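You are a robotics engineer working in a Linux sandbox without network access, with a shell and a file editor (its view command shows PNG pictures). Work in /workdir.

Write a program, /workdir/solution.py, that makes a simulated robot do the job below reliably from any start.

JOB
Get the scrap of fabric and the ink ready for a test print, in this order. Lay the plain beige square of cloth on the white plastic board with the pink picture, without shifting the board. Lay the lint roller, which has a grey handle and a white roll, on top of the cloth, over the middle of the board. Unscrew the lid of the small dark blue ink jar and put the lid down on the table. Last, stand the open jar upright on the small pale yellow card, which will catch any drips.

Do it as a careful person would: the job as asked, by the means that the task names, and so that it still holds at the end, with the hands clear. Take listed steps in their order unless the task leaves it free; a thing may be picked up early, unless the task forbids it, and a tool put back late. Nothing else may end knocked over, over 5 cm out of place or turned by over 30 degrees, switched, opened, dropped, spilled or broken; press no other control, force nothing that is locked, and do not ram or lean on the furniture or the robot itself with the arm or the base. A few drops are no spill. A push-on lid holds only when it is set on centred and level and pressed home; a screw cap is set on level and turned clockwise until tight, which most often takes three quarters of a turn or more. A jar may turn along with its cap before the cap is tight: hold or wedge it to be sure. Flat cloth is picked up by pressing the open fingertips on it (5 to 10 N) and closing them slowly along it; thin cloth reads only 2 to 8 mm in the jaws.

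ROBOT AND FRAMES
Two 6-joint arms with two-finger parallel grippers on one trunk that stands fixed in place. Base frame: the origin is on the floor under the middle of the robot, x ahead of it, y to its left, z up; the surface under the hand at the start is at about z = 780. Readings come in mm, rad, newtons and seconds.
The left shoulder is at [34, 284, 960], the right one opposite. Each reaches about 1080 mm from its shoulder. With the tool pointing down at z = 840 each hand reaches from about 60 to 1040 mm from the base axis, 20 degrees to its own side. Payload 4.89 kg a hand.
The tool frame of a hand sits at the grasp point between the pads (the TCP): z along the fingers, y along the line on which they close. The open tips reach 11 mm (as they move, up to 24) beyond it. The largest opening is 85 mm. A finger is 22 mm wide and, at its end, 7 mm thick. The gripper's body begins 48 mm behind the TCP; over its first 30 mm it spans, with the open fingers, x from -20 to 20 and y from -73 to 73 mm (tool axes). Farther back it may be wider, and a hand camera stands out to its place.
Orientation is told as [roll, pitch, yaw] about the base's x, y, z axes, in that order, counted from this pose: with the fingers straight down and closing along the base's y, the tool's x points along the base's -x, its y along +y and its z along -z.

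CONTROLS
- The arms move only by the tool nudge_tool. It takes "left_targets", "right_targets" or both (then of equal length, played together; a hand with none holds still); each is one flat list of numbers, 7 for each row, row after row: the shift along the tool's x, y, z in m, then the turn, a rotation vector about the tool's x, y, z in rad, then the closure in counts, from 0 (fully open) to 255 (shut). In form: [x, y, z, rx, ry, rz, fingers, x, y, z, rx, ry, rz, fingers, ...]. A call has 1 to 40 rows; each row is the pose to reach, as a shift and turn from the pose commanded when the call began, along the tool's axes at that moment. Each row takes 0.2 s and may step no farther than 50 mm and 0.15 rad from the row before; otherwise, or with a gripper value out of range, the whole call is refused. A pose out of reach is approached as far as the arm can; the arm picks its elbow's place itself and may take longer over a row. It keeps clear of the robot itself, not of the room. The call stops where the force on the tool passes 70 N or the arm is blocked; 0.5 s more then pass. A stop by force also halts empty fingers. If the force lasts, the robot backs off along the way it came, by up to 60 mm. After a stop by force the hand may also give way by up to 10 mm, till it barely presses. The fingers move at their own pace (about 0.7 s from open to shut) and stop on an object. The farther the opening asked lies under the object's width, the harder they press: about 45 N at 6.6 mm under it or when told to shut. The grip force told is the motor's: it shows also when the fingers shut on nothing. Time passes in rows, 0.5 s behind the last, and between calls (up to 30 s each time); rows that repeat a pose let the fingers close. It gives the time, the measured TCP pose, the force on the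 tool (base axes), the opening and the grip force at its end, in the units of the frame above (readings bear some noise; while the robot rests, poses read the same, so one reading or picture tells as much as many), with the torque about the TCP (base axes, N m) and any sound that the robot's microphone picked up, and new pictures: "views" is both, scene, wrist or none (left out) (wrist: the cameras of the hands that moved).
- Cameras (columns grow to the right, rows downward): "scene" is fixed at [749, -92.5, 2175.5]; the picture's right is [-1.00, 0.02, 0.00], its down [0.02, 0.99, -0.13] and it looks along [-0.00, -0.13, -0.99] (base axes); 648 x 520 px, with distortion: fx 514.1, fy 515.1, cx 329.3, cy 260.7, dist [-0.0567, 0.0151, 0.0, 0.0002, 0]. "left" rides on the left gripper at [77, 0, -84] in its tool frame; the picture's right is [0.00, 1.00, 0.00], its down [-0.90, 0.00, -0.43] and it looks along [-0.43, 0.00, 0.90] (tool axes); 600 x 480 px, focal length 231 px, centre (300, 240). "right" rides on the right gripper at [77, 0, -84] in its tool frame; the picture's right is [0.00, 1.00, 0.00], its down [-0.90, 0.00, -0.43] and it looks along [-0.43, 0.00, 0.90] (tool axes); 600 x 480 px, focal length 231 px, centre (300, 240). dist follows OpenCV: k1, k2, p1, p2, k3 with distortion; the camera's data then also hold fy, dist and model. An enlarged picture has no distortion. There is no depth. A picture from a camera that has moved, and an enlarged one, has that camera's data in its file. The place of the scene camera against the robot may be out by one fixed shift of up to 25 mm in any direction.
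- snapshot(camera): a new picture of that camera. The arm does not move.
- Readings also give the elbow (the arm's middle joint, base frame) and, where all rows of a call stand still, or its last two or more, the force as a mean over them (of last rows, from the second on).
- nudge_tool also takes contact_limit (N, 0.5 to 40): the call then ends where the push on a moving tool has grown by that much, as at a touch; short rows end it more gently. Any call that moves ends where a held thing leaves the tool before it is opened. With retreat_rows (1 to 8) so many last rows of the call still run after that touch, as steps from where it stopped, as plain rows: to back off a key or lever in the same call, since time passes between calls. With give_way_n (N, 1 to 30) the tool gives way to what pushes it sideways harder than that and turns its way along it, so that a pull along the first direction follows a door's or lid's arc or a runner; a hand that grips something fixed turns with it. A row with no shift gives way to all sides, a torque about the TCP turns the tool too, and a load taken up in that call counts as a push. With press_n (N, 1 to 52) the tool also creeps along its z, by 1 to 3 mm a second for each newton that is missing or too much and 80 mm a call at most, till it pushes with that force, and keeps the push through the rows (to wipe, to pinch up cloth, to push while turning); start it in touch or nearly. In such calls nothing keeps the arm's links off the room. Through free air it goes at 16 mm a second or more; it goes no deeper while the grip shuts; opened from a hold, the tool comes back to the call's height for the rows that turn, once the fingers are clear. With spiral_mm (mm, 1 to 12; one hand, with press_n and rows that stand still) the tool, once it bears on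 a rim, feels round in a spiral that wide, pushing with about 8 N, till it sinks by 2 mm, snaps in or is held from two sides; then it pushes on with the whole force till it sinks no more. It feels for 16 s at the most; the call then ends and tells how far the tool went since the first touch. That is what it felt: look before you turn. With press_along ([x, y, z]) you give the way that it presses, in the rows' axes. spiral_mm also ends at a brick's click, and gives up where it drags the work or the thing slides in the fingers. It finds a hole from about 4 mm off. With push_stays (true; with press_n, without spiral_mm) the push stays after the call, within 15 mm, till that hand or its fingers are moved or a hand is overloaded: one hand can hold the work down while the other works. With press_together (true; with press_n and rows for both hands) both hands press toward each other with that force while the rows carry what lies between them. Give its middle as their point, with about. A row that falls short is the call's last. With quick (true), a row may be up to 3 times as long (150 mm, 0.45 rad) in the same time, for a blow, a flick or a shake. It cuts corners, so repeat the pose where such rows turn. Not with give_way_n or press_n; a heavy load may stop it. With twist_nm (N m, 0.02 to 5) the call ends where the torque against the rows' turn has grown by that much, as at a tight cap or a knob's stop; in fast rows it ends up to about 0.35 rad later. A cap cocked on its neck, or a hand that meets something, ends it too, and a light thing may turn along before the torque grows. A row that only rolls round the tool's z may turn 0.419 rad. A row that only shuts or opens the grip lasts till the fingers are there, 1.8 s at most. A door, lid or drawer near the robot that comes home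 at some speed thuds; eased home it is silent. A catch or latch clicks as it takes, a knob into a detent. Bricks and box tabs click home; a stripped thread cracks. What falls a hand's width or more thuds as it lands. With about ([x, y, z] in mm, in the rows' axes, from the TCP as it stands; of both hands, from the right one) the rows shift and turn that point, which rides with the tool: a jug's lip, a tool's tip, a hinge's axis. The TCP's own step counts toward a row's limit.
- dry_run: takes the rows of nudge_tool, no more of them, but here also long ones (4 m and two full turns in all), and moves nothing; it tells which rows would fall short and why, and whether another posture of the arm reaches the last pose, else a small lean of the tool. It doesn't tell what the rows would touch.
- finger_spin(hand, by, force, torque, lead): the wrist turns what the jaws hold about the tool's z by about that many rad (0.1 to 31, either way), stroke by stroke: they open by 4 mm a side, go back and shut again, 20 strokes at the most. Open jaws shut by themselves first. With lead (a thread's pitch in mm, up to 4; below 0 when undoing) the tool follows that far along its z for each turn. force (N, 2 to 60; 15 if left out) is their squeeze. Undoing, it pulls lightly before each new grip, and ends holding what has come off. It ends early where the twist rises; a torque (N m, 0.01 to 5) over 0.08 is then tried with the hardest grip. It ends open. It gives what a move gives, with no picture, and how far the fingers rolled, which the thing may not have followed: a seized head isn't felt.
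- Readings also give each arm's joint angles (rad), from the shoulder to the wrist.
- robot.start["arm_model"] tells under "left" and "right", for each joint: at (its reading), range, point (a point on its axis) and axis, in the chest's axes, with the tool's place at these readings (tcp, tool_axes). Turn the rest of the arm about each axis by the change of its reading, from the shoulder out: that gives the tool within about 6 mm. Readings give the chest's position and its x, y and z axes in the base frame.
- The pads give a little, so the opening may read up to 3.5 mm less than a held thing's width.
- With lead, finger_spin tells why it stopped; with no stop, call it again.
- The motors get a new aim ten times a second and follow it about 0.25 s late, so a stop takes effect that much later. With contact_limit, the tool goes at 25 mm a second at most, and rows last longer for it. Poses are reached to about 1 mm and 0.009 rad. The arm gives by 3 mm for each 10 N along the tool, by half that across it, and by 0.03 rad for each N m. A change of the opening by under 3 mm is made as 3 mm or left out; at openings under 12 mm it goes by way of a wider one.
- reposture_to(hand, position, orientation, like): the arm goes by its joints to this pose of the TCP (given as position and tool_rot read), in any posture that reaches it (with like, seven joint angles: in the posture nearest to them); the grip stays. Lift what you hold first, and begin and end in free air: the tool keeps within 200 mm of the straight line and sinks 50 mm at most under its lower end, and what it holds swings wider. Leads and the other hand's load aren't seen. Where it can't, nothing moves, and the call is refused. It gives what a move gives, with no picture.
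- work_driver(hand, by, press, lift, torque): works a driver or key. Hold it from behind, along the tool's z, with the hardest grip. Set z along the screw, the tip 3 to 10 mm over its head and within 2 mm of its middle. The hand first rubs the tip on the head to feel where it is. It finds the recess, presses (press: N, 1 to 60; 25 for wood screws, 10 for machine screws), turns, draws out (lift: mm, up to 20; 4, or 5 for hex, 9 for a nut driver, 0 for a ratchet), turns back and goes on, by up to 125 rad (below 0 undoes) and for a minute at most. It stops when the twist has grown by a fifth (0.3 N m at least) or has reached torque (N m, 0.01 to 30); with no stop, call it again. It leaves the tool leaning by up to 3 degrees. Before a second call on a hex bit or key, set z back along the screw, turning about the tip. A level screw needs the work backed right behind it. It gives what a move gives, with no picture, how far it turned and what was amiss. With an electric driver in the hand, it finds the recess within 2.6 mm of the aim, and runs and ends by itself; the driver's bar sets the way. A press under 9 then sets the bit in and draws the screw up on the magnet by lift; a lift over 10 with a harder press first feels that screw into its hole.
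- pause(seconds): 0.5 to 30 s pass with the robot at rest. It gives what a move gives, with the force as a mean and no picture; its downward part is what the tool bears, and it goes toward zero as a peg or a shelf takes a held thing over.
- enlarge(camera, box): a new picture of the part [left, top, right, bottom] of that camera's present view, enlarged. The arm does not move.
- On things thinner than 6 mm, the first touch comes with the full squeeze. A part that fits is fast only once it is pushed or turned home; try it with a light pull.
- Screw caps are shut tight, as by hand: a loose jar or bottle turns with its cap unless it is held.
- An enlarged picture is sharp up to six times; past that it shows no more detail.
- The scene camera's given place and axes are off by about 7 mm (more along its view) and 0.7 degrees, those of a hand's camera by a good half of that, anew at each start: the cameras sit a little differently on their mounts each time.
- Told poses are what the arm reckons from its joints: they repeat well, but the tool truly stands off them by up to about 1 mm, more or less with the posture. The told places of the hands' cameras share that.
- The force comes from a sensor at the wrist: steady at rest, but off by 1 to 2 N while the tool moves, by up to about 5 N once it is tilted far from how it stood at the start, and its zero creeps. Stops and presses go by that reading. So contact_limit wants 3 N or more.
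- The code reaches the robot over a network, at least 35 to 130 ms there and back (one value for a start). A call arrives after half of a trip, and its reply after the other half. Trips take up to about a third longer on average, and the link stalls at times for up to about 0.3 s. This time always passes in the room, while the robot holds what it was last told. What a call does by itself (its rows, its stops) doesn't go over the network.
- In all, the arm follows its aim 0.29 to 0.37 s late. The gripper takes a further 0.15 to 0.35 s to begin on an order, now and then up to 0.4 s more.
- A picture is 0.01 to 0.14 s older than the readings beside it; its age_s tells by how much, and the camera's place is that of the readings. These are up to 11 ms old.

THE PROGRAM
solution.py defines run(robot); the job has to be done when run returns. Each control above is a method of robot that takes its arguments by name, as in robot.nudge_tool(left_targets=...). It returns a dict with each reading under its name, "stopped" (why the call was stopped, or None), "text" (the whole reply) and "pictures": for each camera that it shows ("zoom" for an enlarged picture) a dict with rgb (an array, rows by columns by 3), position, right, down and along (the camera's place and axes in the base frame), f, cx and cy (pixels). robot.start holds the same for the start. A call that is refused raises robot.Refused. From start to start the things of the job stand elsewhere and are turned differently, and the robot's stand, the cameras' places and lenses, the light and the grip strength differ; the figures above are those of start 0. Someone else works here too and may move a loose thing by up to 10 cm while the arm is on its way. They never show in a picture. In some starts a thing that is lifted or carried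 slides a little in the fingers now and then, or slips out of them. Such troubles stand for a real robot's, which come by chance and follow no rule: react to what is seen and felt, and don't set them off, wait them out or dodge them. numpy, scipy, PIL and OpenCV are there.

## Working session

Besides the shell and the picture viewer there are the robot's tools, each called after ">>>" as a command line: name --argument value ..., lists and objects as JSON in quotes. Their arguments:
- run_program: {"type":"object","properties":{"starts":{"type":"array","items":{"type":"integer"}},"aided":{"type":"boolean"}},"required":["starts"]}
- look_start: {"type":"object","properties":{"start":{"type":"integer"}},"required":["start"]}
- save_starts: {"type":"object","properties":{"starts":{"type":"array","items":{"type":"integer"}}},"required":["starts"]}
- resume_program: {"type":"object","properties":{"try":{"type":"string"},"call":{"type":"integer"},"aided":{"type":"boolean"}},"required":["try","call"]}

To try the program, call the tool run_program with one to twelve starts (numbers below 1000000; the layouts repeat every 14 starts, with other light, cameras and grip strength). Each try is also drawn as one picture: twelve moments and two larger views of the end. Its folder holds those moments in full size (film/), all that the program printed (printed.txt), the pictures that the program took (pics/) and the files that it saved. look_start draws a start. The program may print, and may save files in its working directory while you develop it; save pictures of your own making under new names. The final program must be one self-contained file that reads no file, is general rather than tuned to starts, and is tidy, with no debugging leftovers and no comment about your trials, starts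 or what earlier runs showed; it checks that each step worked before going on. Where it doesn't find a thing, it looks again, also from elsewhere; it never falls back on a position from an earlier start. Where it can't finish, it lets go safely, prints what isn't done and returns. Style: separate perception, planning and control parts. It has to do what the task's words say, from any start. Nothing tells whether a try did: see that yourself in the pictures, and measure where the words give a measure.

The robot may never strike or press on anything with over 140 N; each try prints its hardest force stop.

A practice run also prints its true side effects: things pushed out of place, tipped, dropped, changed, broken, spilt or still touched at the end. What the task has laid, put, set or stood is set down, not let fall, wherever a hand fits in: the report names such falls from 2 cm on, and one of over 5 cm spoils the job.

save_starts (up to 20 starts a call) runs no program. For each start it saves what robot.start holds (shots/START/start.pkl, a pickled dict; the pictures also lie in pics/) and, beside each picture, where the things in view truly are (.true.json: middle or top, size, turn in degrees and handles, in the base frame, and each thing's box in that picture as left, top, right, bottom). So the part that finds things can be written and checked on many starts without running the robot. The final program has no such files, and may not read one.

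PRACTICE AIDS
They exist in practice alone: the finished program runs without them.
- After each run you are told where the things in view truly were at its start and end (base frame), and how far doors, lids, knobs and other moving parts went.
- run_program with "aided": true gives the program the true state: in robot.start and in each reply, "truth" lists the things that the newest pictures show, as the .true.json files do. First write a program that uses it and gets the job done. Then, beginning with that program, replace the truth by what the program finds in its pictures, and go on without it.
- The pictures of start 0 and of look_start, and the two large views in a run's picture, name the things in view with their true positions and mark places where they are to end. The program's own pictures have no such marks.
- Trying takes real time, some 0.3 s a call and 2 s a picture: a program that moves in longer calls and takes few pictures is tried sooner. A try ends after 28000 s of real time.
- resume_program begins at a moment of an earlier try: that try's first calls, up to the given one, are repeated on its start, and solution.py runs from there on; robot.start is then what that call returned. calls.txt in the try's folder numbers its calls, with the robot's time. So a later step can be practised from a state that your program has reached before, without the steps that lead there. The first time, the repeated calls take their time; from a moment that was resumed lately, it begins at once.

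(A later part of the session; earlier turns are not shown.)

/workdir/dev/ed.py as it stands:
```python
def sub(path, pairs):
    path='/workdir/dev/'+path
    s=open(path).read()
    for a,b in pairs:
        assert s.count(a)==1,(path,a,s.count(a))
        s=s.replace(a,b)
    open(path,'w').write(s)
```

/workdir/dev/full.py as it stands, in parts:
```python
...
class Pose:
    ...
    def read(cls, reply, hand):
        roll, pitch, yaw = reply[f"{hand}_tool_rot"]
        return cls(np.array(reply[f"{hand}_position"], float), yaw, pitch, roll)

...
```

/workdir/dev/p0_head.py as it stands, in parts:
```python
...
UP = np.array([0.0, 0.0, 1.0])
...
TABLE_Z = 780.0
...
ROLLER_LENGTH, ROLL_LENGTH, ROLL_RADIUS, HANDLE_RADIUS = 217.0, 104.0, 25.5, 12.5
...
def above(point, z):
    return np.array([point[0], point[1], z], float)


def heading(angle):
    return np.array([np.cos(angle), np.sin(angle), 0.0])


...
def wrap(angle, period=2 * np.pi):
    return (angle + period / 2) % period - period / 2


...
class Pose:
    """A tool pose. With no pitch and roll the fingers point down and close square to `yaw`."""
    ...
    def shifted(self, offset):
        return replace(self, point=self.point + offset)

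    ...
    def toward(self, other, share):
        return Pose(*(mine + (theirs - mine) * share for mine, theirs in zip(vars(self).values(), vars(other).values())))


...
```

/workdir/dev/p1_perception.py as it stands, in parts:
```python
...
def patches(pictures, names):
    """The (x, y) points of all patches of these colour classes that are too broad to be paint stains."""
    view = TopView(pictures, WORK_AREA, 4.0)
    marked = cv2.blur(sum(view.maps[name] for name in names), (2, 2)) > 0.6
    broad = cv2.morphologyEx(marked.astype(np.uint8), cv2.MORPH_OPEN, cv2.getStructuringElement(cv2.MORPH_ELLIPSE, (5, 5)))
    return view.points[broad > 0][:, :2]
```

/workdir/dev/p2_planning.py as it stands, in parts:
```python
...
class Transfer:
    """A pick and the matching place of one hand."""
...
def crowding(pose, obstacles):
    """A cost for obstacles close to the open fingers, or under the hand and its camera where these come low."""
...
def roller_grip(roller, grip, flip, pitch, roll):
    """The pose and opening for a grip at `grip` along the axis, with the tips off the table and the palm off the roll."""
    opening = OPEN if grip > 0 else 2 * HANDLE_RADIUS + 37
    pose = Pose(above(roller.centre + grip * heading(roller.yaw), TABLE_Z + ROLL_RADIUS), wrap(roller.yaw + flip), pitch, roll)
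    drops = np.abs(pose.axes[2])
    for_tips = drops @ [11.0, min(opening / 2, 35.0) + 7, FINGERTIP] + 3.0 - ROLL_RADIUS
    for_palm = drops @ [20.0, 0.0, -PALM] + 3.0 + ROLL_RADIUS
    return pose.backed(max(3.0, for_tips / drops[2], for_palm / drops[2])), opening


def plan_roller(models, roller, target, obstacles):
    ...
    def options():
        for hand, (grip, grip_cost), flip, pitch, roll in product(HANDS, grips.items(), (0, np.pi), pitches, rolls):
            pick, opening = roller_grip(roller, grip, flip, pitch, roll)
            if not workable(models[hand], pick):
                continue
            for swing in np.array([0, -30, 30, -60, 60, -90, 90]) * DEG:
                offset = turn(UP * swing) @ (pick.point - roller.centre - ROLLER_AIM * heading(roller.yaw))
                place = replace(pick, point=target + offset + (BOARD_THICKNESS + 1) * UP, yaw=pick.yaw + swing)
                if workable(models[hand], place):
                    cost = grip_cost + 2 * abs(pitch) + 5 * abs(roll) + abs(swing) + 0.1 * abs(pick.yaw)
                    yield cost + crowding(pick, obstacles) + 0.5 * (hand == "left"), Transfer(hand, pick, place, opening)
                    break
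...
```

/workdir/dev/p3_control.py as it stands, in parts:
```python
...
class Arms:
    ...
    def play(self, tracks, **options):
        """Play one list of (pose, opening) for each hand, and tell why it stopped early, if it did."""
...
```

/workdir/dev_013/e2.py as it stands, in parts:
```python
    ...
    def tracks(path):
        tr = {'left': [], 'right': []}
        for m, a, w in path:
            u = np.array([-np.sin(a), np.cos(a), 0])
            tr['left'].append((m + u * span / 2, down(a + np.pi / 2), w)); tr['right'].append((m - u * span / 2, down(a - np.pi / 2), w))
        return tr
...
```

```bash
cd /workdir/dev && cat p4_job.py; ls /workdir; ls /workdir/* -d | head -50
```

```text
# ----------------------------------------------------------------- the job

class Lookout:
    """Keeps track of where the things are, and looks again, from elsewhere, when one is not there."""
    VIEW_DISTANCE = {"cloth": 470.0, "board": 470.0, "card": 340.0, "roller": 320.0, "jar": 300.0, "lid": 300.0}
    SEARCH_SPOTS = [np.array([x, y, 0.0]) for x, y in product((550.0, 900.0), (-330.0, -50.0, 230.0))]

    def __init__(self, arms):
        self.arms = arms
        self.places = dict.fromkeys(SHAPES)
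        self.pictures = []

    def forget_pictures(self):
        self.pictures = []

    def take(self, camera):
        self.pictures.append(self.arms.picture(camera))
        return self.pictures[-1]

    def overview(self):
        self.arms.park(*HANDS)
        return self.take("scene")

    def take_stock(self, names):
        scene = self.overview()
        for name in names:
            self.places[name] = find(name, [scene])

    def look_at(self, point, distance):
        """A picture of this point from the hand that gets over it best, or None if neither does."""
        poses = {hand: camera_pose(self.arms.models[hand], point, distance) for hand in HANDS}
        costs = {hand: 1000 * abs(pose.pitch) + flat_distance(pose.point, self.arms.pose(hand).point)
                 for hand, pose in poses.items() if pose}
        if not costs:
            return None
        hand = min(costs, key=costs.get)
        self.arms.park(*(other for other in HANDS if other != hand))
        if np.linalg.norm(poses[hand].point - self.arms.pose(hand).point) > 25:
            self.arms.travel({hand: poses[hand]})
        return self.take(hand)

    def locate(self, name):
        """The thing's place, from a close picture that shows it well."""
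        ruled_out = [self.places["jar"].centre] if name == "lid" else []
        for guess in self._guesses(name, ruled_out):
            thing = self._close_look(name, guess, ruled_out)
            if thing:
                self.places[name] = thing
                return thing
            ruled_out.append(guess)
        raise Setback(f"the {name} was not found")

    def _guesses(self, name, ruled_out):
        if self.places[name]:
            yield self.places[name].centre
        scene = self.overview()
        for _ in range(2):
            thing = find(name, [scene], ruled_out=ruled_out)
            if thing:
                yield thing.centre
        for spot in self.SEARCH_SPOTS:
            picture = self.look_at(spot, 450.0)
            thing = picture and find(name, [picture], spot, 300.0, ruled_out)
            if thing:
                yield thing.centre

    def _close_look(self, name, guess, ruled_out):
        thing = None
        for _ in range(3):
            picture = self.look_at(guess, self.VIEW_DISTANCE[name])
            thing = picture and find(name, [picture], guess, 150.0, ruled_out)
            if not thing or flat_distance(thing.centre, guess) < 50:
                break
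            guess = thing.centre
        return thing

    def confirm(self, name, cameras):
        """Look once more from where the hands are; it is a setback if the thing is no longer in its place."""
        before = self.places[name]
        thing = find(name, [self.take(camera) for camera in cameras], before.centre, 130.0, least_fit=0.35)
        self.places[name] = thing or before
        period = SHAPES[name].period
        turned = thing and period and abs(wrap(thing.yaw - before.yaw, period)) > 8 * DEG
        if not thing or turned or flat_distance(thing.centre, before.centre) > 22:
            raise Setback(f"the {name} is no longer where it was")
        return thing

    def obstacles(self, but=None, classes=("solid",)):
        """Points of all that may stand up from the table, leaving out the named thing."""
        points = patches(self.pictures, classes)
        if "bright" not in classes:
            points = outside_board(points, self.places["board"])
        if self.places["roller"] and but != "roller":
            points = np.vstack([points, np.linspace(*roller_ends(self.places["roller"]), 12)[:, :2]])
        if but:
            thing = self.places[but]
            line = roller_ends(thing) if but == "roller" else (thing.centre, thing.centre)
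            points = points[distances_to_line(points, *line) > (72.0 if but == "jar" else 40.0)]
        return points


class Job:
    """The steps of the job. Each begins by looking, so that it can be begun again after a setback."""
    ATTEMPTS = 10

    def __init__(self, robot):
        self.failures = (Setback, robot.Refused)
        self.models = {hand: ArmModel(robot.start, hand) for hand in HANDS}
        self.arms = Arms(robot, self.models)
        self.lookout = Lookout(self.arms)
        self.cleared_area = None
        self.lid_was_turned = False
        self.set_down = set()

    def run(self):
        """Go through the steps, then once more to see that each still holds."""
        steps = [("lay the cloth on the board", self.cloth_is_laid, self.lay_cloth),
                 ("lay the roller on the cloth", self.roller_is_laid, self.lay_roller),
                 ("unscrew the lid and put it down", self.lid_is_off, self.take_lid_off),
                 ("stand the jar on the card", self.jar_is_on_card, self.stand_jar_on_card)]
        with suppress(*self.failures):
            self.lookout.take_stock(("cloth", "board", "roller", "jar", "card"))
        undone = self.work_through(steps) or self.work_through(steps)
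        with suppress(*self.failures):
            self.arms.park(*HANDS)
        print("Not done: " + "; ".join(undone) if undone else "The job is done.")

    def work_through(self, steps):
        """The names of the steps that remain undone."""
        for number, step in enumerate(steps):
            if not self.accomplish(*step):
                return [name for name, _, _ in steps[number:]]
        return []

    def accomplish(self, name, is_done, act):
        for attempt in range(self.ATTEMPTS + 1):
            try:
                self.lookout.forget_pictures()
                if is_done():
                    return True
                if attempt < self.ATTEMPTS:
                    act()
            except self.failures as setback:
                print(f"Setback ({name}): {setback}")
                with suppress(*self.failures):
                    self.arms.let_go()
        return False

    # The cloth

    def cloth_is_laid(self):
        board, cloth = self.lookout.locate("board"), self.lookout.locate("cloth")
        self.cleared_area = self.cleared_area or cloth
        along, across, _ = np.abs((cloth.centre - board.centre) @ turn(UP * board.yaw))
        return along < 55 and across < 35 and abs(wrap(cloth.yaw - board.yaw, np.pi / 2)) < 15 * DEG

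    def lay_cloth(self):
        lookout = self.lookout
        if "roller" in self.set_down:
            raise Setback("the cloth cannot be laid anew under the roller")
        obstacles = lookout.obstacles()
        target = plan_laying(self.models, lookout.places["board"])
        hold = lifted(self.pinch_cloth())
        self.carry_cloth([hold], 32.0)
        for _ in range(3):
            hanging, ahead, *down = draping(replace(target, span=hold.span))
            rise = carry_height(obstacles, hold.edge(), hanging.edge(), 30.0) - LOW_CARRY
            over = [stage.moved(0, HANGING_Z + rise) for stage in (hold, hanging)] if rise else []
            self.carry_cloth([*over, hanging], 32.0)
            hold = hanging
            lookout.places["cloth"] = Thing(target.middle, target.facing)
            with suppress(Setback):
                lookout.confirm("board", HANDS)
                break
            with suppress(Setback):
                target = plan_laying(self.models, lookout.places["board"])
        self.carry_cloth([ahead], 18.0, smooth=False)
        self.carry_cloth(down, 4.0, smooth=False)
        self.spread_and_release(down[-1])

    def pinch_cloth(self):
        arms, lookout = self.arms, self.lookout
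        hold = plan_pinch(self.models, lookout.places["cloth"])
        arms.travel(hold.moved(0, TABLE_Z + HOVER).poses(), PINCH_OPENING)
        lookout.confirm("cloth", HANDS)
        hold = fit_pinch_to_edges(hold, dict(zip(HANDS, lookout.pictures[-2:])))
        arms.go({hand: [pose] for hand, pose in hold.moved(0, TABLE_Z + 30).poses().items()})
        arms.reach_in(hold.moved(0, TABLE_Z + 6).poses())
        lookout.confirm("cloth", HANDS)
        arms.set_jaws(HANDS, *[PINCH_OPENING] * 5, press_n=7.0)
        arms.set_jaws(HANDS, *np.linspace(PINCH_OPENING, 14.0, 8)[1:], SHUT, press_n=7.0)
        self.check_cloth_is_held()
        hold = replace(hold, span=hold.span - CLOTH_SLACK)
        self.carry_cloth([hold.moved(-5, TABLE_Z + 30)], 10.0, smooth=False)
        return hold

    def check_cloth_is_held(self):
        if not all(self.arms.holds(hand, "cloth") for hand in HANDS):
            raise Setback("the cloth is not in both hands")

    def carry_cloth(self, holds, step, smooth=True):
        self.arms.go({hand: [hold.pose(hand) for hold in holds] for hand in HANDS}, step=step, smooth=smooth)
        self.check_cloth_is_held()

    def spread_and_release(self, hold):
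        """Undo the pinch: the inner fingers stay put while the outer ones stroke the fold flat."""
        arms = self.arms
        stages = [(hold.moved(share * PINCH_OPENING / 2, hold.middle[2] - 2 * share), share * PINCH_OPENING)
                  for share in np.linspace(0, 1, 9)[1:]]
        arms.play({hand: [(stage.pose(hand), opening) for stage, opening in stages] for hand in HANDS})
        arms.move({hand: [arms.pose(hand).shifted(50 * UP)] for hand in HANDS}, step=15.0)

    # Things that one hand moves

    def pick_up(self, name, transfer):
        """Grip a thing, with a last look from just above it."""
        arms, lookout, hand = self.arms, self.lookout, transfer.hand
        arms.park(*(other for other in HANDS if other != hand))
        before = lookout.places[name]
        arms.travel({hand: transfer.pick.backed(HOVER)}, transfer.opening)
        thing = lookout.confirm(name, [hand])
        pick = transfer.pick.shifted(thing.centre - before.centre)
        arms.go({hand: [pick.backed(70.0)]})
        arms.reach_in({hand: pick})
        arms.grip(hand, name)

    def carry(self, name, transfer, height, **guard):
        """Lift what the hand holds, take it over its place and set it down there."""
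        arms, hand = self.arms, transfer.hand
        width, start, thing = arms.width(hand), arms.pose(hand), self.lookout.places[name]
        legs = [(start.shifted(height * UP), {"step": 12.0}), (transfer.place.shifted(height * UP), {"step": 22.0, **guard})]
        if height > LOW_CARRY:
            legs.append((transfer.place.shifted(LOW_CARRY * UP), {"step": 20.0}))
        self.set_down.discard(name)
        try:
            for goal, options in legs:
                arms.go({hand: [self.models[hand].drawn_in(goal)]}, smooth=True, **options)
                self.check_grip(name, hand, width)
            arms.touch_down([hand], LOW_CARRY + 8)
            self.check_grip(name, hand, width)
        finally:
            swing = arms.pose(hand).yaw - start.yaw
            centre = arms.pose(hand).point + turn(UP * swing) @ (thing.centre - start.point)
            self.lookout.places[name] = Thing(above(centre, 0.0), thing.yaw + swing)
        arms.release(hand)
        self.set_down.add(name)

    def check_grip(self, name, hand, width):
        if self.arms.width(hand) < width - 2:
            raise Setback(f"the {name} slipped")

    def move_upright(self, name, goal, grip_z, place_yaw=None):
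        """Move the jar or the lid, slowly and ready to stop if it slips and drags."""
        start, obstacles = self.lookout.places[name].centre, self.lookout.obstacles(but=name)
        transfer = plan_upright(self.models, start, goal, grip_z, obstacles, place_yaw)
        height = carry_height(obstacles, [start] * 2, [goal] * 2, JAR_RADIUS + 30)
        self.pick_up(name, transfer)
        self.carry(name, transfer, height, contact_limit=4.0)

    # The roller

    def roller_is_laid(self):
        board, roller = self.lookout.locate("board"), self.lookout.locate("roller")
        return "roller" in self.set_down and flat_distance(roller.centre, board.centre) < 35

    def lay_roller(self):
        lookout = self.lookout
        roller, board, obstacles = lookout.places["roller"], lookout.places["board"], lookout.obstacles(but="roller")
        transfer = plan_roller(self.models, roller, board.centre, obstacles)
        laid = Thing(board.centre, roller.yaw + transfer.place.yaw - transfer.pick.yaw)
        height = carry_height(obstacles, roller_ends(roller), roller_ends(laid), ROLL_RADIUS + 10)
        self.pick_up("roller", transfer)
        self.carry("roller", transfer, max(height, ROLLER_CARRY))

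    # The jar and its lid

    def jar_looks_open(self):
        jar = self.lookout.locate("jar")
        return self.lid_was_turned and jar_is_open(self.lookout.pictures[-1], jar)

    def lid_is_off(self):
        return "lid" in self.set_down and bool(self.jar_looks_open() or self.lookout.locate("lid"))

    def take_lid_off(self):
        """Open the jar where the cloth has left room for two hands; a lid that has fallen is taken up again."""
        lookout, area = self.lookout, self.cleared_area
        is_open = self.jar_looks_open()
        if is_open:
            lookout.locate("lid")
        lookout.look_at(area.centre, 400.0)
        occupied = lookout.obstacles(but="lid" if is_open else "jar", classes=("solid", "bright"))
        jar_spot = lookout.places["jar"].centre if is_open else plan_jar_spot(occupied, area)
        lid_spot = plan_lid_spot(occupied, area, jar_spot, lookout.places["card"])
        if is_open:
            self.move_upright("lid", lid_spot, FALLEN_LID_GRIP_Z)
        else:
            self.move_upright("jar", jar_spot, JAR_GRIP_Z, HOLDER_YAW - np.pi / 2)
            self.hold_jar(jar_spot)
            self.unscrew(jar_spot)
            self.put_lid_down(lid_spot)
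            self.arms.release("left")

    def hold_jar(self, spot):
        arms, hold = self.arms, holder_pose(spot)
        arms.travel({"right": Pose(above(spot - 60 * heading(HOLDER_YAW), TRAVEL_Z + 30), HOLDER_YAW)})
        arms.travel({"left": hold.backed(HOVER).at_height(TRAVEL_Z)})
        arms.go({"left": [hold.backed(HOVER), hold.backed(60.0)]}, step=25.0)
        self.lookout.confirm("jar", ["right"])
        arms.reach_in({"left": hold}, limit=8.0)
        arms.grip("left", "jar")
        self.lookout.places["jar"] = Thing(spot)

    def unscrew(self, spot):
        """Turn the lid in short strokes, which keep clear of the other hand, until a light pull meets nothing."""
        arms, loose = self.arms, 2 * LID_RADIUS + 14
        seat = Pose(above(spot, LID_GRIP_Z), HOLDER_YAW - STROKE / 2)
        arms.go({"right": [seat.at_height(TRAVEL_Z), seat.backed(25.0)]}, opening=loose)
        arms.reach_in({"right": seat})
        self.lid_was_turned = True
        for count in range(16):
            arms.grip("right", "lid")
            gripping = arms.pose("right")
            arms.go({"right": [Pose(gripping.point + STROKE_RISE * UP, seat.yaw + STROKE)]})
            axis = arms.pose("right").point
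            if count >= 4 and self.lid_comes_away():
                return
            arms.set_jaws(["right"], loose)
            seat = replace(seat, point=above(axis, LID_GRIP_Z + STROKE_RISE * min(count + 1, 6)))
            arms.go({"right": [seat]})
        raise Setback("the lid does not come off")

    def lid_comes_away(self):
        arms = self.arms
        before = arms.lifting_force("right")
        stopped = arms.move({"right": [arms.pose("right").shifted(12 * UP)]}, step=1.5, contact_limit=9.0)
        if not arms.holds("right", "lid"):
            raise Setback("the lid slipped")
        return not stopped and min(before, 0.0) - arms.lifting_force("right") < 4.0

    def put_lid_down(self, spot):
        arms = self.arms
        width, clear = arms.width("right"), arms.pose("right").at_height(LID_GRIP_Z + LID_HEIGHT + 10)
        over = replace(clear, point=above(spot, clear.point[2]))
        try:
            arms.go({"right": [clear]}, step=6.0, contact_limit=9.0)
            arms.go({"right": [over, over.at_height(TABLE_Z + FINGERTIP + 25)]}, step=25.0, smooth=True)
            arms.touch_down(["right"], 32.0)
            self.check_grip("lid", "right", width)
        finally:
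            self.lookout.places["lid"] = Thing(above(arms.pose("right").point, 0.0))
        arms.release("right")
        self.set_down.add("lid")

    def jar_is_on_card(self):
        card, jar = self.lookout.locate("card"), self.lookout.locate("jar")
        offset = np.abs((jar.centre - card.centre) @ turn(UP * card.yaw))[:2]
        return "jar" in self.set_down and bool(np.all(offset < np.array(CARD_SIZE) / 2 - JAR_RADIUS - 3))

    def stand_jar_on_card(self):
        self.move_upright("jar", self.lookout.places["card"].centre, JAR_GRIP_Z)


def run(robot):
    Job(robot).run()
__pycache__
dev
dev_013
pics
runs
shots
solution.py
start0
tmp
/workdir/__pycache__
/workdir/dev
/workdir/dev_013
/workdir/pics
/workdir/runs
/workdir/shots
/workdir/solution.py
/workdir/start0
/workdir/tmp
```

```bash
cd /workdir/runs; ls | tail -20; ls 016_* | head -30; for d in 016_*; do echo $d; grep -a -E "Setback|done|fault|FAULT" $d/printed.txt | head; done; cat /workdir/dev/fault.py; cat /workdir/dev/build.sh; awk 'length>120 {print FILENAME": "FNR": "length}' /workdir/solution.py
```

```text
014_start25
014_start26
015_start21
015_start27
015_start28
015_start29
015_start30
015_start32
015_start33
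015_start34
015_start35
015_start36
015_start37
015_start38
016_start39
016_start40
016_start41
016_start42
016_start43
016_start44
016_start39:
calls.txt
film
film.png
log.txt
pics
pics.pkl
printed.txt
solution.py

016_start40:
calls.txt
film
film.png
log.txt
pics
pics.pkl
printed.txt
solution.py

016_start41:
calls.txt
film
film.png
log.txt
pics
pics.pkl
printed.txt
solution.py

016_start39
FAULT 1.0
Setback (unscrew the lid and put it down): injected
The job is done.
016_start40
FAULT 1.0
Setback (unscrew the lid and put it down): injected
The job is done.
016_start41
FAULT 0.45
Setback (unscrew the lid and put it down): injected
The job is done.
016_start42
FAULT 0.7
Setback (unscrew the lid and put it down): injected
The job is done.
016_start43
FAULT 0.45
Setback (unscrew the lid and put it down): injected
The job is done.
016_start44
FAULT 0.45
Setback (unscrew the lid and put it down): injected
The job is done.

# ---- fault injection (development only): the lid is let go part way to its spot
_put = Job.put_lid_down
def _faulty(self, spot):
    arms = self.arms
    go = arms.go
    def bad(routes, **o):
        if o.get('step') == 25.0:
            arms.go = go
            share = [0.45, 0.7, 1.0][int(abs(_spy.start['left_position'][0] * 10)) % 3]
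            print('FAULT', share)
            go({'right': [arms.pose('right').toward(routes['right'][0], share)]}, step=20.0, smooth=True)
            arms.set_jaws(['right'], 62.0); arms.set_jaws(['right'], SHUT)
            raise Setback('injected')
        return go(routes, **o)
    arms.go = bad
    return _put(self, spot)
Job.put_lid_down = _faulty
#!/bin/bash
cd /workdir/dev
cat p0_head.py p1_perception.py p2_planning.py p3_control.py p4_job.py > full.py
cat full.py "$@" > ../solution.py
python3 -m py_compile ../solution.py && wc -l ../solution.py
/workdir/solution.py: 89: 121
/workdir/solution.py: 451: 123
/workdir/solution.py: 646: 122
/workdir/solution.py: 648: 127
/workdir/solution.py: 670: 121
/workdir/solution.py: 1083: 125
```

View /workdir/runs/016_start41/film.png

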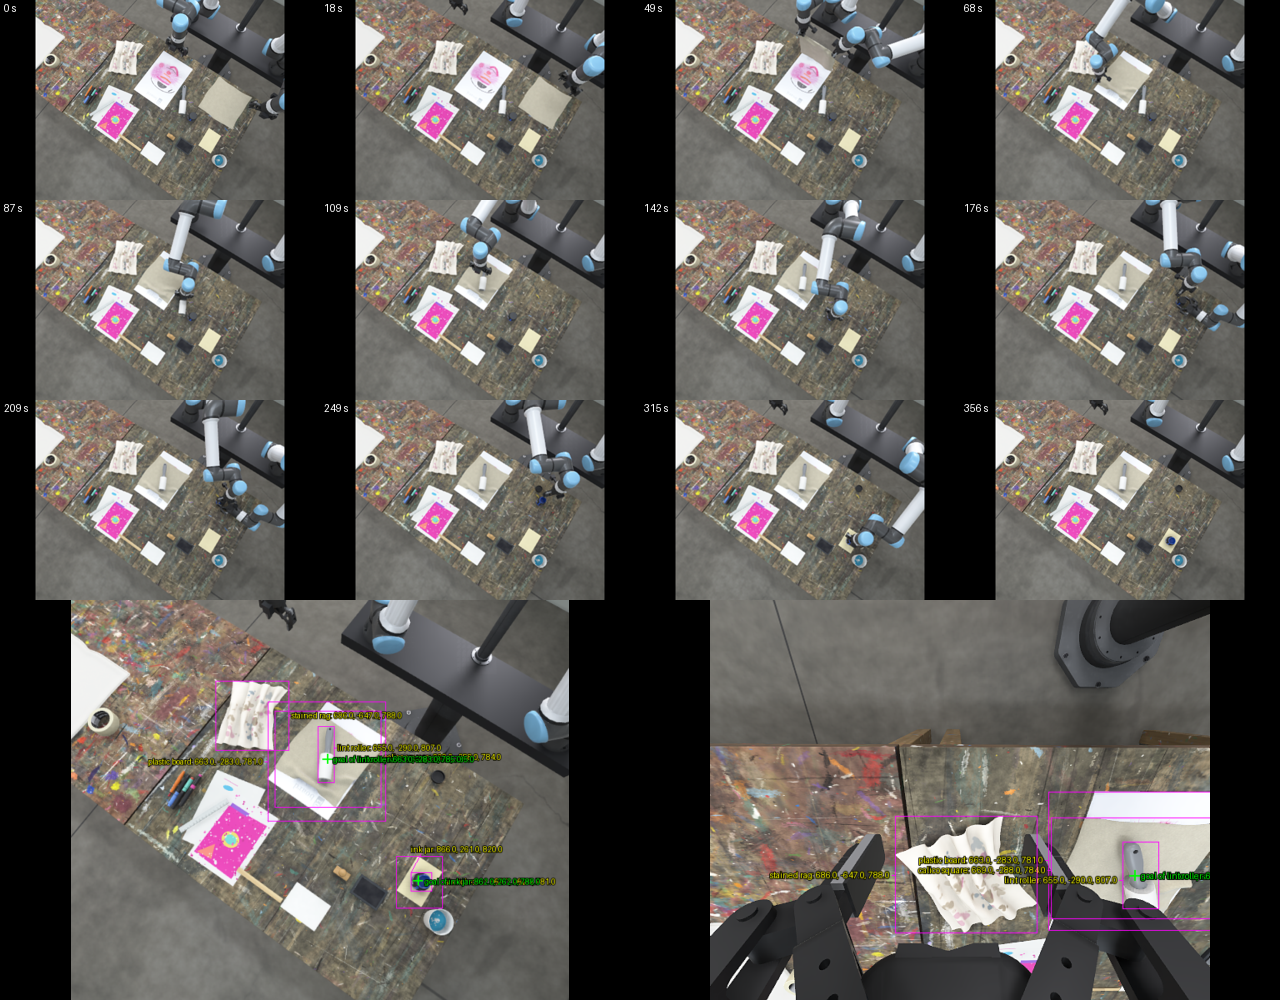

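```bash
cd /workdir/dev; python3 - <<'E'
import ast,re
src=open('full.py').read()
t=ast.parse(src)
names=set()
for n in ast.walk(t):
    if isinstance(n,(ast.FunctionDef,ast.ClassDef)): names.add(n.name)
    if isinstance(n,ast.Name) and isinstance(n.ctx,ast.Store): names.add(n.id)
    if isinstance(n,ast.Attribute) and isinstance(n.ctx,ast.Store): names.add(n.attr)
    if isinstance(n,ast.arg): names.add(n.arg)
for nm in sorted(names):
    c=len(re.findall(r'\b'+re.escape(nm)+r'\b',src))
    if c<2: print('unused',nm)
E
python3 -m pyflakes full.py 2>&1 | head; grep -n "rest" full.py; grep -n '"white"\|"grey"\|"ink"\|"bright"\|"solid"\|"dark"' full.py | wc -l; cat ed.py
```

```text
python3.13: No module named pyflakes
524:    """The spot of `region` (a square) that is nearest to `wanted` and has `room` round it."""
768:    def move(self, routes, step=40.0, opening=None, smooth=False, rest=0, **options):
783:        return self.play({hand: track + track[-1:] * rest for hand, track in tracks.items()}, **options)
17
def sub(path, pairs):
    path='/workdir/dev/'+path
    s=open(path).read()
    for a,b in pairs:
        assert s.count(a)==1,(path,a,s.count(a))
        s=s.replace(a,b)
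    open(path,'w').write(s)
```

```bash
cd /workdir/dev; python3 - <<'E'
from ed import sub
sub('p3_control.py',[
("smooth=False, rest=0, **options","smooth=False, **options"),
("return self.play({hand: track + track[-1:] * rest for hand, track in tracks.items()}, **options)","return self.play(tracks, **options)"),
])
sub('p0_head.py',[
("        return Pose(*(mine + (theirs - mine) * share for mine, theirs in zip(vars(self).values(), vars(other).values())))",
 "        pairs = zip(vars(self).values(), vars(other).values())\n        return Pose(*(mine + (theirs - mine) * share for mine, theirs in pairs))"),
])
sub('p1_perception.py',[
("    broad = cv2.morphologyEx(marked.astype(np.uint8), cv2.MORPH_OPEN, cv2.getStructuringElement(cv2.MORPH_ELLIPSE, (5, 5)))",
 "    disc = cv2.getStructuringElement(cv2.MORPH_ELLIPSE, (5, 5))\n    broad = cv2.morphologyEx(marked.astype(np.uint8), cv2.MORPH_OPEN, disc)"),
])
sub('p2_planning.py',[
('"""The pose and opening for a grip at `grip` along the axis, with the tips off the table and the palm off the roll."""',
 '"""The pose and opening for a grip at `grip` along the axis: tips off the table, palm off the roll."""'),
("    pose = Pose(above(roller.centre + grip * heading(roller.yaw), TABLE_Z + ROLL_RADIUS), wrap(roller.yaw + flip), pitch, roll)",
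 "    point = above(roller.centre + grip * heading(roller.yaw), TABLE_Z + ROLL_RADIUS)\n    pose = Pose(point, wrap(roller.yaw + flip), pitch, roll)"),
("""                    yield cost + crowding(pick, obstacles) + 0.5 * (hand == "left"), Transfer(hand, pick, place, opening)""",
 """                    cost += crowding(pick, obstacles) + 0.5 * (hand == "left")\n                    yield cost, Transfer(hand, pick, place, opening)"""),
])
sub('p4_job.py',[
("""        legs = [(start.shifted(height * UP), {"step": 12.0}), (transfer.place.shifted(height * UP), {"step": 22.0, **guard})]""",
 """        legs = [(start.shifted(height * UP), {"step": 12.0}),\n                (transfer.place.shifted(height * UP), {"step": 22.0, **guard})]"""),
])
E
./build.sh; awk 'length>120' ../solution.py; grep -n "FAULT\|_spy\|pickle\|open(" ../solution.py; rm -rf ../dev_016; cp -r ../dev ../dev_016
```

```text
1221 ../solution.py
430:def jar_is_open(picture, jar):
1134:    def jar_looks_open(self):
1136:        return self.lid_was_turned and jar_is_open(self.lookout.pictures[-1], jar)
1139:        return "lid" in self.set_down and bool(self.jar_looks_open() or self.lookout.locate("lid"))
1144:        is_open = self.jar_looks_open()
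```

>>> run_program --starts '[1008,1009,1010,1011,1012,1013,1014]'

```text
start 1008: the program ran to its end; ended at 350 s after 159 calls; force stops 0; side effects: none; picture: runs/017_start1008/film.png
truly, at the start (base frame, mm): calico square middle [551.0, 159.0, 781.0], its own corners [[395.0, 318.0, 781.0], [394.0, 15.0, 781.0], [697.0, 7.0, 781.0], [699.0, 309.0, 781.0]], 100% lying open; plastic board middle [565.0, -284.0, 781.0], turned -77.0 degrees; lint roller middle [997.0, -229.0, 806.0], turned -166.0 degrees; ink jar middle [794.0, 4.0, 819.0], turned -90.0 degrees; side table top [854.0, -211.0, 780.0], turned -90.0 degrees; swatch card middle [835.0, 167.0, 781.0], turned 149.0 degrees; ink jar lid middle [794.0, 4.0, 854.0], turned -90.0 degrees
truly, at the end (base frame, mm): calico square middle [563.0, -288.0, 783.0], its own corners [[377.0, -169.0, 782.0], [445.0, -464.0, 782.0], [740.0, -399.0, 782.0], [668.0, -110.0, 782.0]], 100% lying open; plastic board middle [565.0, -284.0, 781.0], turned -77.0 degrees; lint roller middle [573.0, -288.0, 808.0], turned -167.0 degrees; ink jar middle [836.0, 163.0, 820.0], turned -105.0 degrees; side table top [854.0, -211.0, 780.0], turned -90.0 degrees; swatch card middle [835.0, 167.0, 781.0], turned 149.0 degrees; stained rag middle [686.0, -697.0, 788.0], its own corners [[509.0, -638.0, 781.0], [604.0, -858.0, 781.0], [863.0, -740.0, 781.0], [757.0, -529.0, 782.0]], 71% lying open
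Setback (unscrew the lid and put it down): stopped in row 14 (right hand): the force on the tool changed by as much as was asked; the commanded pose now lies on the row's line, as far along as the tool got
Setback (stand the jar on the card): the jar slipped
The job is done.

start 1009: the program ran to its end; ended at 312 s after 131 calls; force stops 0; side effects: none; picture: runs/017_start1009/film.png
truly, at the start (base frame, mm): calico square middle [501.0, 159.0, 781.0], its own corners [[345.0, 318.0, 781.0], [344.0, 15.0, 781.0], [647.0, 7.0, 781.0], [649.0, 309.0, 781.0]], 100% lying open; plastic board middle [569.0, -303.0, 781.0], turned 8.0 degrees; lint roller middle [814.0, -227.0, 806.0], turned 106.0 degrees; ink jar middle [717.0, -31.0, 819.0], turned -90.0 degrees; side table top [804.0, -211.0, 780.0], turned -90.0 degrees; swatch card middle [816.0, 129.0, 781.0], turned -81.0 degrees; mixing cup middle [873.0, 280.0, 828.0], turned -90.0 degrees; ink jar lid middle [717.0, -31.0, 854.0], turned -90.0 degrees; stained rag middle [636.0, -697.0, 788.0], its own corners [[459.0, -638.0, 781.0], [554.0, -858.0, 781.0], [813.0, -740.0, 781.0], [707.0, -529.0, 782.0]], 71% lying open
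truly, at the end (base frame, mm): calico square middle [568.0, -304.0, 783.0], its own corners [[393.0, -172.0, 782.0], [439.0, -470.0, 782.0], [726.0, -431.0, 784.0], [687.0, -135.0, 782.0]], 100% lying open; plastic board middle [569.0, -303.0, 781.0], turned 8.0 degrees; lint roller middle [566.0, -314.0, 807.0], turned 105.0 degrees; ink jar middle [817.0, 125.0, 820.0], turned -105.0 degrees; side table top [804.0, -211.0, 780.0], turned -90.0 degrees; swatch card middle [816.0, 129.0, 781.0], turned -81.0 degrees; stained rag middle [636.0, -697.0, 788.0], its own corners [[459.0, -638.0, 781.0], [554.0, -858.0, 781.0], [813.0, -740.0, 781.0], [707.0, -529.0, 782.0]], 71% lying open
The job is done.

start 1010: the program ran to its end; ended at 308 s after 130 calls; force stops 0; side effects: none; picture: runs/017_start1010/film.png
truly, at the start (base frame, mm): calico square middle [451.0, 159.0, 781.0], its own corners [[296.0, 318.0, 781.0], [294.0, 15.0, 781.0], [597.0, 7.0, 781.0], [599.0, 309.0, 781.0]], 100% lying open; plastic board middle [464.0, -223.0, 781.0], turned -170.0 degrees; lint roller middle [929.0, -205.0, 806.0], turned -58.0 degrees; ink jar middle [694.0, 0.0, 819.0], turned -90.0 degrees; side table top [754.0, -211.0, 780.0], turned -90.0 degrees; swatch card middle [695.0, 333.0, 781.0], turned 110.0 degrees; ink jar lid middle [694.0, 0.0, 854.0], turned -90.0 degrees; rubber stamp middle [900.0, -49.0, 816.0], turned -90.0 degrees
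truly, at the end (base frame, mm): calico square middle [468.0, -218.0, 783.0], its own corners [[290.0, -89.0, 782.0], [342.0, -387.0, 782.0], [637.0, -339.0, 782.0], [581.0, -46.0, 782.0]], 100% lying open; plastic board middle [464.0, -223.0, 781.0], turned -170.0 degrees; lint roller middle [461.0, -210.0, 808.0], turned -58.0 degrees; ink jar middle [700.0, 328.0, 820.0], turned -102.0 degrees; side table top [754.0, -211.0, 780.0], turned -90.0 degrees; swatch card middle [695.0, 333.0, 781.0], turned 110.0 degrees; stained rag middle [586.0, -697.0, 788.0], its own corners [[408.0, -638.0, 781.0], [503.0, -858.0, 781.0], [763.0, -740.0, 781.0], [657.0, -529.0, 782.0]], 71% lying open
The job is done.

start 1011: the program ran to its end; ended at 317 s after 133 calls; force stops 0; side effects: none; picture: runs/017_start1011/film.png
truly, at the start (base frame, mm): calico square middle [551.0, 259.0, 781.0], its own corners [[396.0, 418.0, 781.0], [394.0, 115.0, 781.0], [697.0, 106.0, 781.0], [699.0, 409.0, 781.0]], 100% lying open; plastic board middle [560.0, -162.0, 781.0], turned -91.0 degrees; lint roller middle [1072.0, -136.0, 806.0], turned 153.0 degrees; ink jar middle [760.0, 69.0, 819.0], turned -90.0 degrees; side table top [854.0, -111.0, 780.0], turned -90.0 degrees; swatch card middle [823.0, 220.0, 781.0], turned -119.0 degrees; ink jar lid middle [760.0, 69.0, 854.0], turned -90.0 degrees
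truly, at the end (base frame, mm): calico square middle [566.0, -156.0, 782.0], its own corners [[412.0, 1.0, 781.0], [411.0, -300.0, 782.0], [712.0, -305.0, 782.0], [713.0, -8.0, 782.0]], 100% lying open; plastic board middle [560.0, -162.0, 781.0], turned -91.0 degrees; lint roller middle [548.0, -156.0, 808.0], turned 153.0 degrees; ink jar middle [825.0, 222.0, 820.0], turned -100.0 degrees; side table top [854.0, -111.0, 780.0], turned -90.0 degrees; swatch card middle [823.0, 220.0, 781.0], turned -119.0 degrees; stained rag middle [686.0, -597.0, 788.0], its own corners [[508.0, -538.0, 781.0], [603.0, -758.0, 781.0], [863.0, -640.0, 781.0], [757.0, -429.0, 782.0]], 71% lying open
The job is done.

start 1012: the program ran to its end; ended at 307 s after 131 calls; force stops 0; side effects: none; picture: runs/017_start1012/film.png
truly, at the start (base frame, mm): calico square middle [501.0, 209.0, 781.0], its own corners [[346.0, 368.0, 781.0], [344.0, 65.0, 781.0], [647.0, 57.0, 781.0], [649.0, 359.0, 781.0]], 100% lying open; plastic board middle [559.0, -300.0, 781.0], turned -94.0 degrees; lint roller middle [949.0, -235.0, 806.0], turned 169.0 degrees; ink jar middle [744.0, 34.0, 819.0], turned -90.0 degrees; side table top [804.0, -161.0, 780.0], turned -90.0 degrees; swatch card middle [798.0, 212.0, 781.0], turned -7.0 degrees; ink jar lid middle [744.0, 34.0, 854.0], turned -90.0 degrees
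truly, at the end (base frame, mm): calico square middle [560.0, -301.0, 782.0], its own corners [[414.0, -135.0, 782.0], [398.0, -437.0, 782.0], [695.0, -458.0, 782.0], [713.0, -161.0, 782.0]], 100% lying open; plastic board middle [559.0, -300.0, 781.0], turned -94.0 degrees; lint roller middle [570.0, -315.0, 808.0], turned 171.0 degrees; ink jar middle [802.0, 210.0, 820.0], turned -104.0 degrees; side table top [804.0, -161.0, 780.0], turned -90.0 degrees; swatch card middle [798.0, 212.0, 781.0], turned -7.0 degrees; stained rag middle [636.0, -647.0, 788.0], its own corners [[458.0, -588.0, 781.0], [553.0, -808.0, 781.0], [813.0, -690.0, 781.0], [707.0, -479.0, 782.0]], 71% lying open
The job is done.

start 1013: the program ran to its end; ended at 322 s after 142 calls; force stops 0; side effects: none; picture: runs/017_start1013/film.png
truly, at the start (base frame, mm): calico square middle [551.0, 209.0, 781.0], its own corners [[396.0, 368.0, 781.0], [394.0, 65.0, 781.0], [697.0, 56.0, 781.0], [699.0, 359.0, 781.0]], 100% lying open; plastic board middle [634.0, -143.0, 781.0], turned -90.0 degrees; lint roller middle [975.0, -207.0, 806.0], turned 26.0 degrees; ink jar middle [794.0, 67.0, 819.0], turned -90.0 degrees; side table top [854.0, -161.0, 780.0], turned -90.0 degrees; swatch card middle [792.0, 289.0, 781.0], turned -166.0 degrees; ink jar lid middle [794.0, 67.0, 854.0], turned -90.0 degrees
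truly, at the end (base frame, mm): calico square middle [638.0, -143.0, 782.0], its own corners [[482.0, 13.0, 782.0], [486.0, -290.0, 782.0], [782.0, -289.0, 786.0], [783.0, 8.0, 782.0]], 100% lying open; plastic board middle [634.0, -143.0, 781.0], turned -90.0 degrees; lint roller middle [620.0, -141.0, 807.0], turned 24.0 degrees; ink jar middle [790.0, 287.0, 820.0], turned -104.0 degrees; side table top [854.0, -161.0, 780.0], turned -90.0 degrees; swatch card middle [792.0, 289.0, 781.0], turned -166.0 degrees; stained rag middle [686.0, -647.0, 788.0], its own corners [[508.0, -588.0, 781.0], [603.0, -808.0, 781.0], [863.0, -690.0, 781.0], [757.0, -479.0, 782.0]], 71% lying open
Setback (lay the roller on the cloth): stopped in row 10 (right hand): the held thing left the tool; the commanded pose is now the measured one
The job is done.

start 1014: the program ran to its end; ended at 302 s after 131 calls; force stops 0; side effects: none; picture: runs/017_start1014/film.png
truly, at the start (base frame, mm): calico square middle [551.0, 159.0, 781.0], its own corners [[396.0, 318.0, 781.0], [394.0, 15.0, 781.0], [697.0, 6.0, 781.0], [699.0, 309.0, 781.0]], 100% lying open; plastic board middle [560.0, -225.0, 781.0], turned 75.0 degrees; lint roller middle [950.0, -216.0, 806.0], turned -128.0 degrees; ink jar middle [794.0, 24.0, 819.0], turned -90.0 degrees; side table top [854.0, -211.0, 780.0], turned -90.0 degrees; swatch card middle [787.0, 291.0, 781.0], turned -90.0 degrees; mixing cup middle [950.0, 335.0, 828.0], turned -90.0 degrees; ink jar lid middle [794.0, 24.0, 854.0], turned -90.0 degrees
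truly, at the end (base frame, mm): calico square middle [554.0, -231.0, 783.0], its own corners [[444.0, -40.0, 782.0], [370.0, -334.0, 782.0], [627.0, -398.0, 783.0], [734.0, -129.0, 782.0]], 100% lying open; plastic board middle [560.0, -225.0, 781.0], turned 75.0 degrees; lint roller middle [558.0, -212.0, 807.0], turned -128.0 degrees; ink jar middle [790.0, 295.0, 820.0], turned -104.0 degrees; side table top [854.0, -211.0, 780.0], turned -90.0 degrees; swatch card middle [787.0, 291.0, 781.0], turned -90.0 degrees; stained rag middle [686.0, -697.0, 788.0], its own corners [[508.0, -638.0, 781.0], [603.0, -858.0, 781.0], [863.0, -740.0, 781.0], [757.0, -529.0, 782.0]], 71% lying open
The job is done.
```

```bash
cd /workdir/runs; python3 - <<'E'
from PIL import Image, ImageDraw
import glob
ds=sorted(glob.glob('017_*'))
W=Image.new('RGB',(4*498,2*400))
for i,d in enumerate(ds):
    im=Image.open(d+'/film.png').convert('RGB').crop((71,600,569,1000))
    ImageDraw.Draw(im).text((5,385),d,fill=(255,255,255))
    W.paste(im,((i%4)*498,(i//4)*400))
W.save('/workdir/tmp/ends017.png')
E
ls 017_start1008 017_start1008/film; cat 017_start1008/calls.txt | cut -c1-200 | sed -n 60,160p
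```

```text
017_start1008:
calls.txt
film
film.png
pics
printed.txt
solution.py

017_start1008/film:
00_0s.png
01_22s.png
02_48s.png
03_69s.png
04_94s.png
05_115s.png
06_146s.png
07_180s.png
08_213s.png
09_258s.png
10_307s.png
11_350s.png
60 140.7 s nudge_tool
61 142.2 s nudge_tool
62 146.1 s nudge_tool
63 146.1 s snapshot
64 148.5 s nudge_tool
65 148.5 s snapshot
66 152.3 s nudge_tool
67 152.3 s snapshot
68 153.4 s nudge_tool
69 156.9 s nudge_tool
70 159.1 s nudge_tool
71 160.4 s nudge_tool
72 163.5 s nudge_tool
73 166.0 s nudge_tool
74 167.9 s nudge_tool
75 169.4 s nudge_tool
76 174.1 s nudge_tool
77 180.0 s nudge_tool
78 181.9 s nudge_tool
79 182.0 s snapshot
80 185.4 s nudge_tool
81 187.6 s nudge_tool
82 189.7 s nudge_tool
83 191.4 s nudge_tool
84 193.5 s nudge_tool
85 196.0 s nudge_tool
86 197.6 s nudge_tool
87 200.1 s nudge_tool
88 202.0 s nudge_tool
89 204.5 s nudge_tool
90 206.1 s nudge_tool
91 208.6 s nudge_tool
92 210.3 s nudge_tool
93 212.8 s nudge_tool
94 214.4 s nudge_tool
95 216.9 s nudge_tool
96 218.7 s nudge_tool
97 221.2 s nudge_tool
98 222.8 s nudge_tool
99 225.3 s nudge_tool
100 227.0 s nudge_tool
101 229.5 s nudge_tool
102 231.8 s nudge_tool
103 232.9 s nudge_tool
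104 236.0 s nudge_tool
105 239.2 s nudge_tool
106 241.1 s nudge_tool
107 242.6 s nudge_tool
108 244.5 s nudge_tool
109 246.1 s nudge_tool
110 250.8 s nudge_tool
111 258.3 s nudge_tool
112 258.3 s snapshot
113 260.9 s nudge_tool
114 260.9 s snapshot
115 263.6 s nudge_tool
116 263.6 s snapshot
117 266.2 s nudge_tool
118 266.2 s snapshot
119 267.2 s nudge_tool
120 270.8 s nudge_tool
121 272.9 s nudge_tool
122 274.4 s nudge_tool
123 275.3 s nudge_tool
124 276.4 s nudge_tool
125 278.3 s nudge_tool
126 279.8 s nudge_tool
127 282.5 s nudge_tool
128 282.6 s snapshot
129 285.2 s nudge_tool
130 285.2 s snapshot
131 287.8 s nudge_tool
132 287.8 s snapshot
133 288.8 s nudge_tool
134 292.3 s nudge_tool
135 294.5 s nudge_tool
136 295.8 s nudge_tool
137 307.1 s nudge_tool
138 309.6 s nudge_tool
139 311.4 s nudge_tool
140 312.9 s nudge_tool
141 315.1 s nudge_tool
142 315.2 s snapshot
143 317.8 s nudge_tool
144 317.8 s snapshot
145 322.8 s nudge_tool
146 326.3 s nudge_tool
147 326.3 s snapshot
148 326.7 s snapshot
149 327.0 s snapshot
150 328.9 s nudge_tool
151 328.9 s snapshot
152 333.4 s nudge_tool
153 339.0 s nudge_tool
154 339.1 s snapshot
155 342.5 s nudge_tool
156 342.6 s snapshot
157 345.2 s nudge_tool
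158 345.2 s snapshot
159 350.2 s nudge_tool
```

View /workdir/tmp/ends017.png

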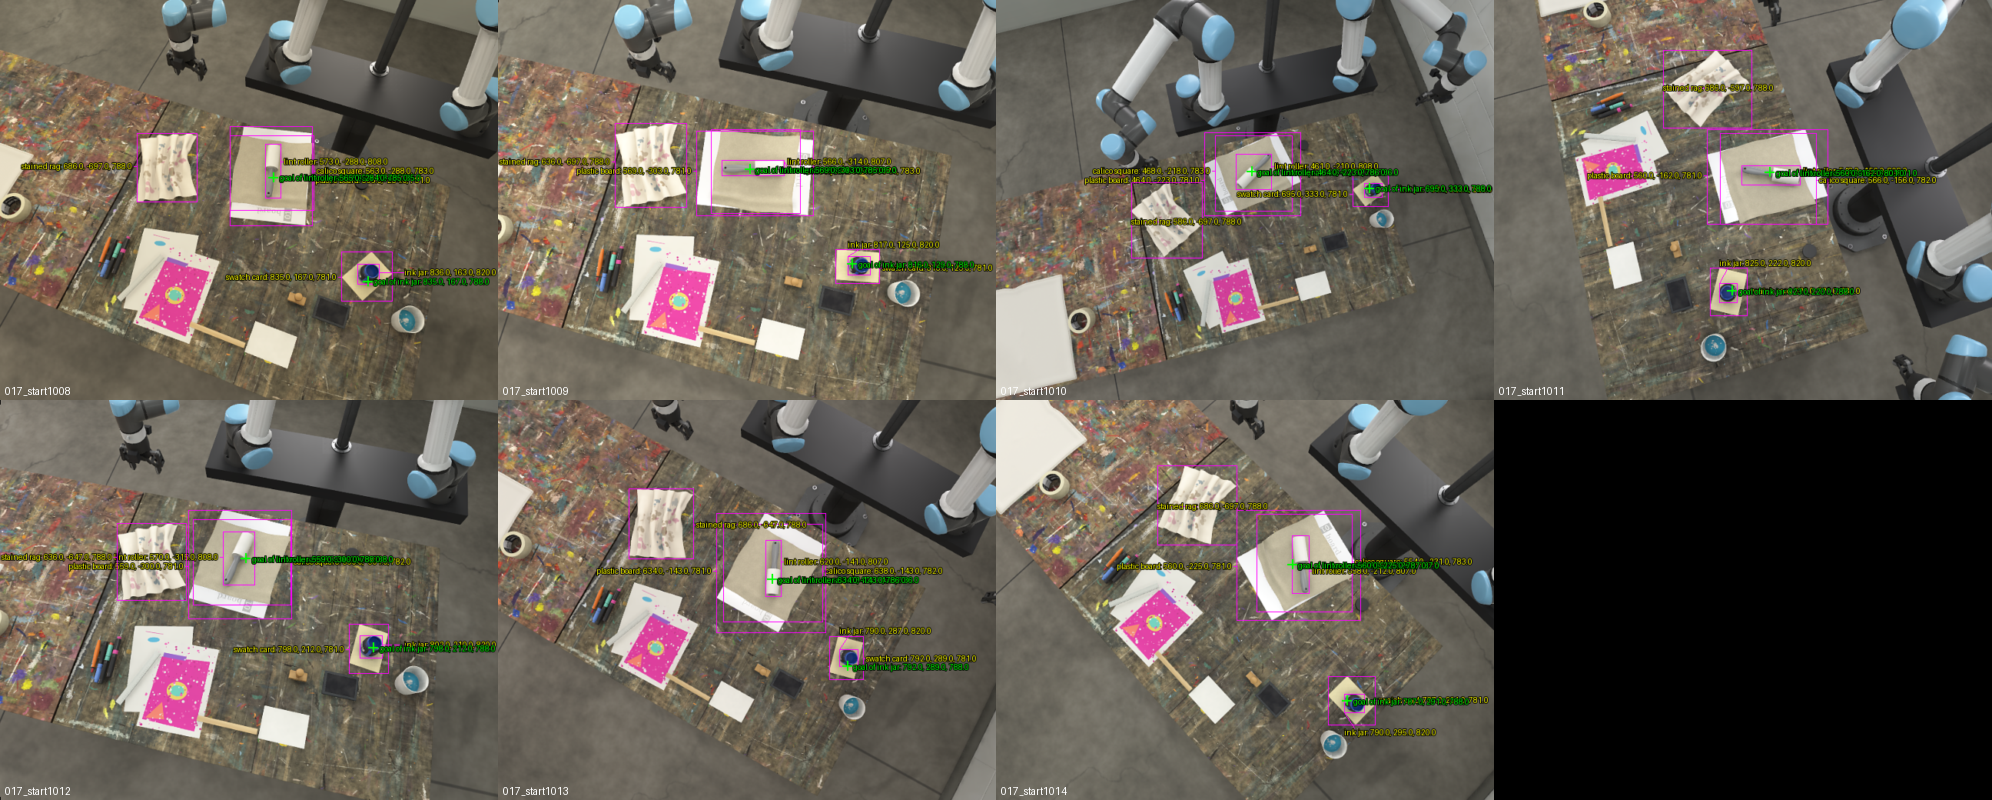

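```bash
cd /workdir/runs; cat > /workdir/dev/ends.py <<'E'
import sys,glob
from PIL import Image, ImageDraw
ds=sorted(glob.glob('/workdir/runs/'+sys.argv[1]))
ims=[Image.open(sorted(glob.glob(d+'/film/*.png'))[-1]).convert('RGB') for d in ds]
w,h=ims[0].size
print(w,h)
cols=3 if len(ds)<=9 else 4
W=Image.new('RGB',(cols*w,-(-len(ds)//cols)*h))
for i,(d,im) in enumerate(zip(ds,ims)):
    ImageDraw.Draw(im).text((5,h-15),d.split('/')[-1],fill=(255,255,255))
    W.paste(im,((i%cols)*w,(i//cols)*h))
W.save(sys.argv[2])
E
python3 /workdir/dev/ends.py '017_*' /workdir/tmp/ends017.png
```

```text
640 400
```

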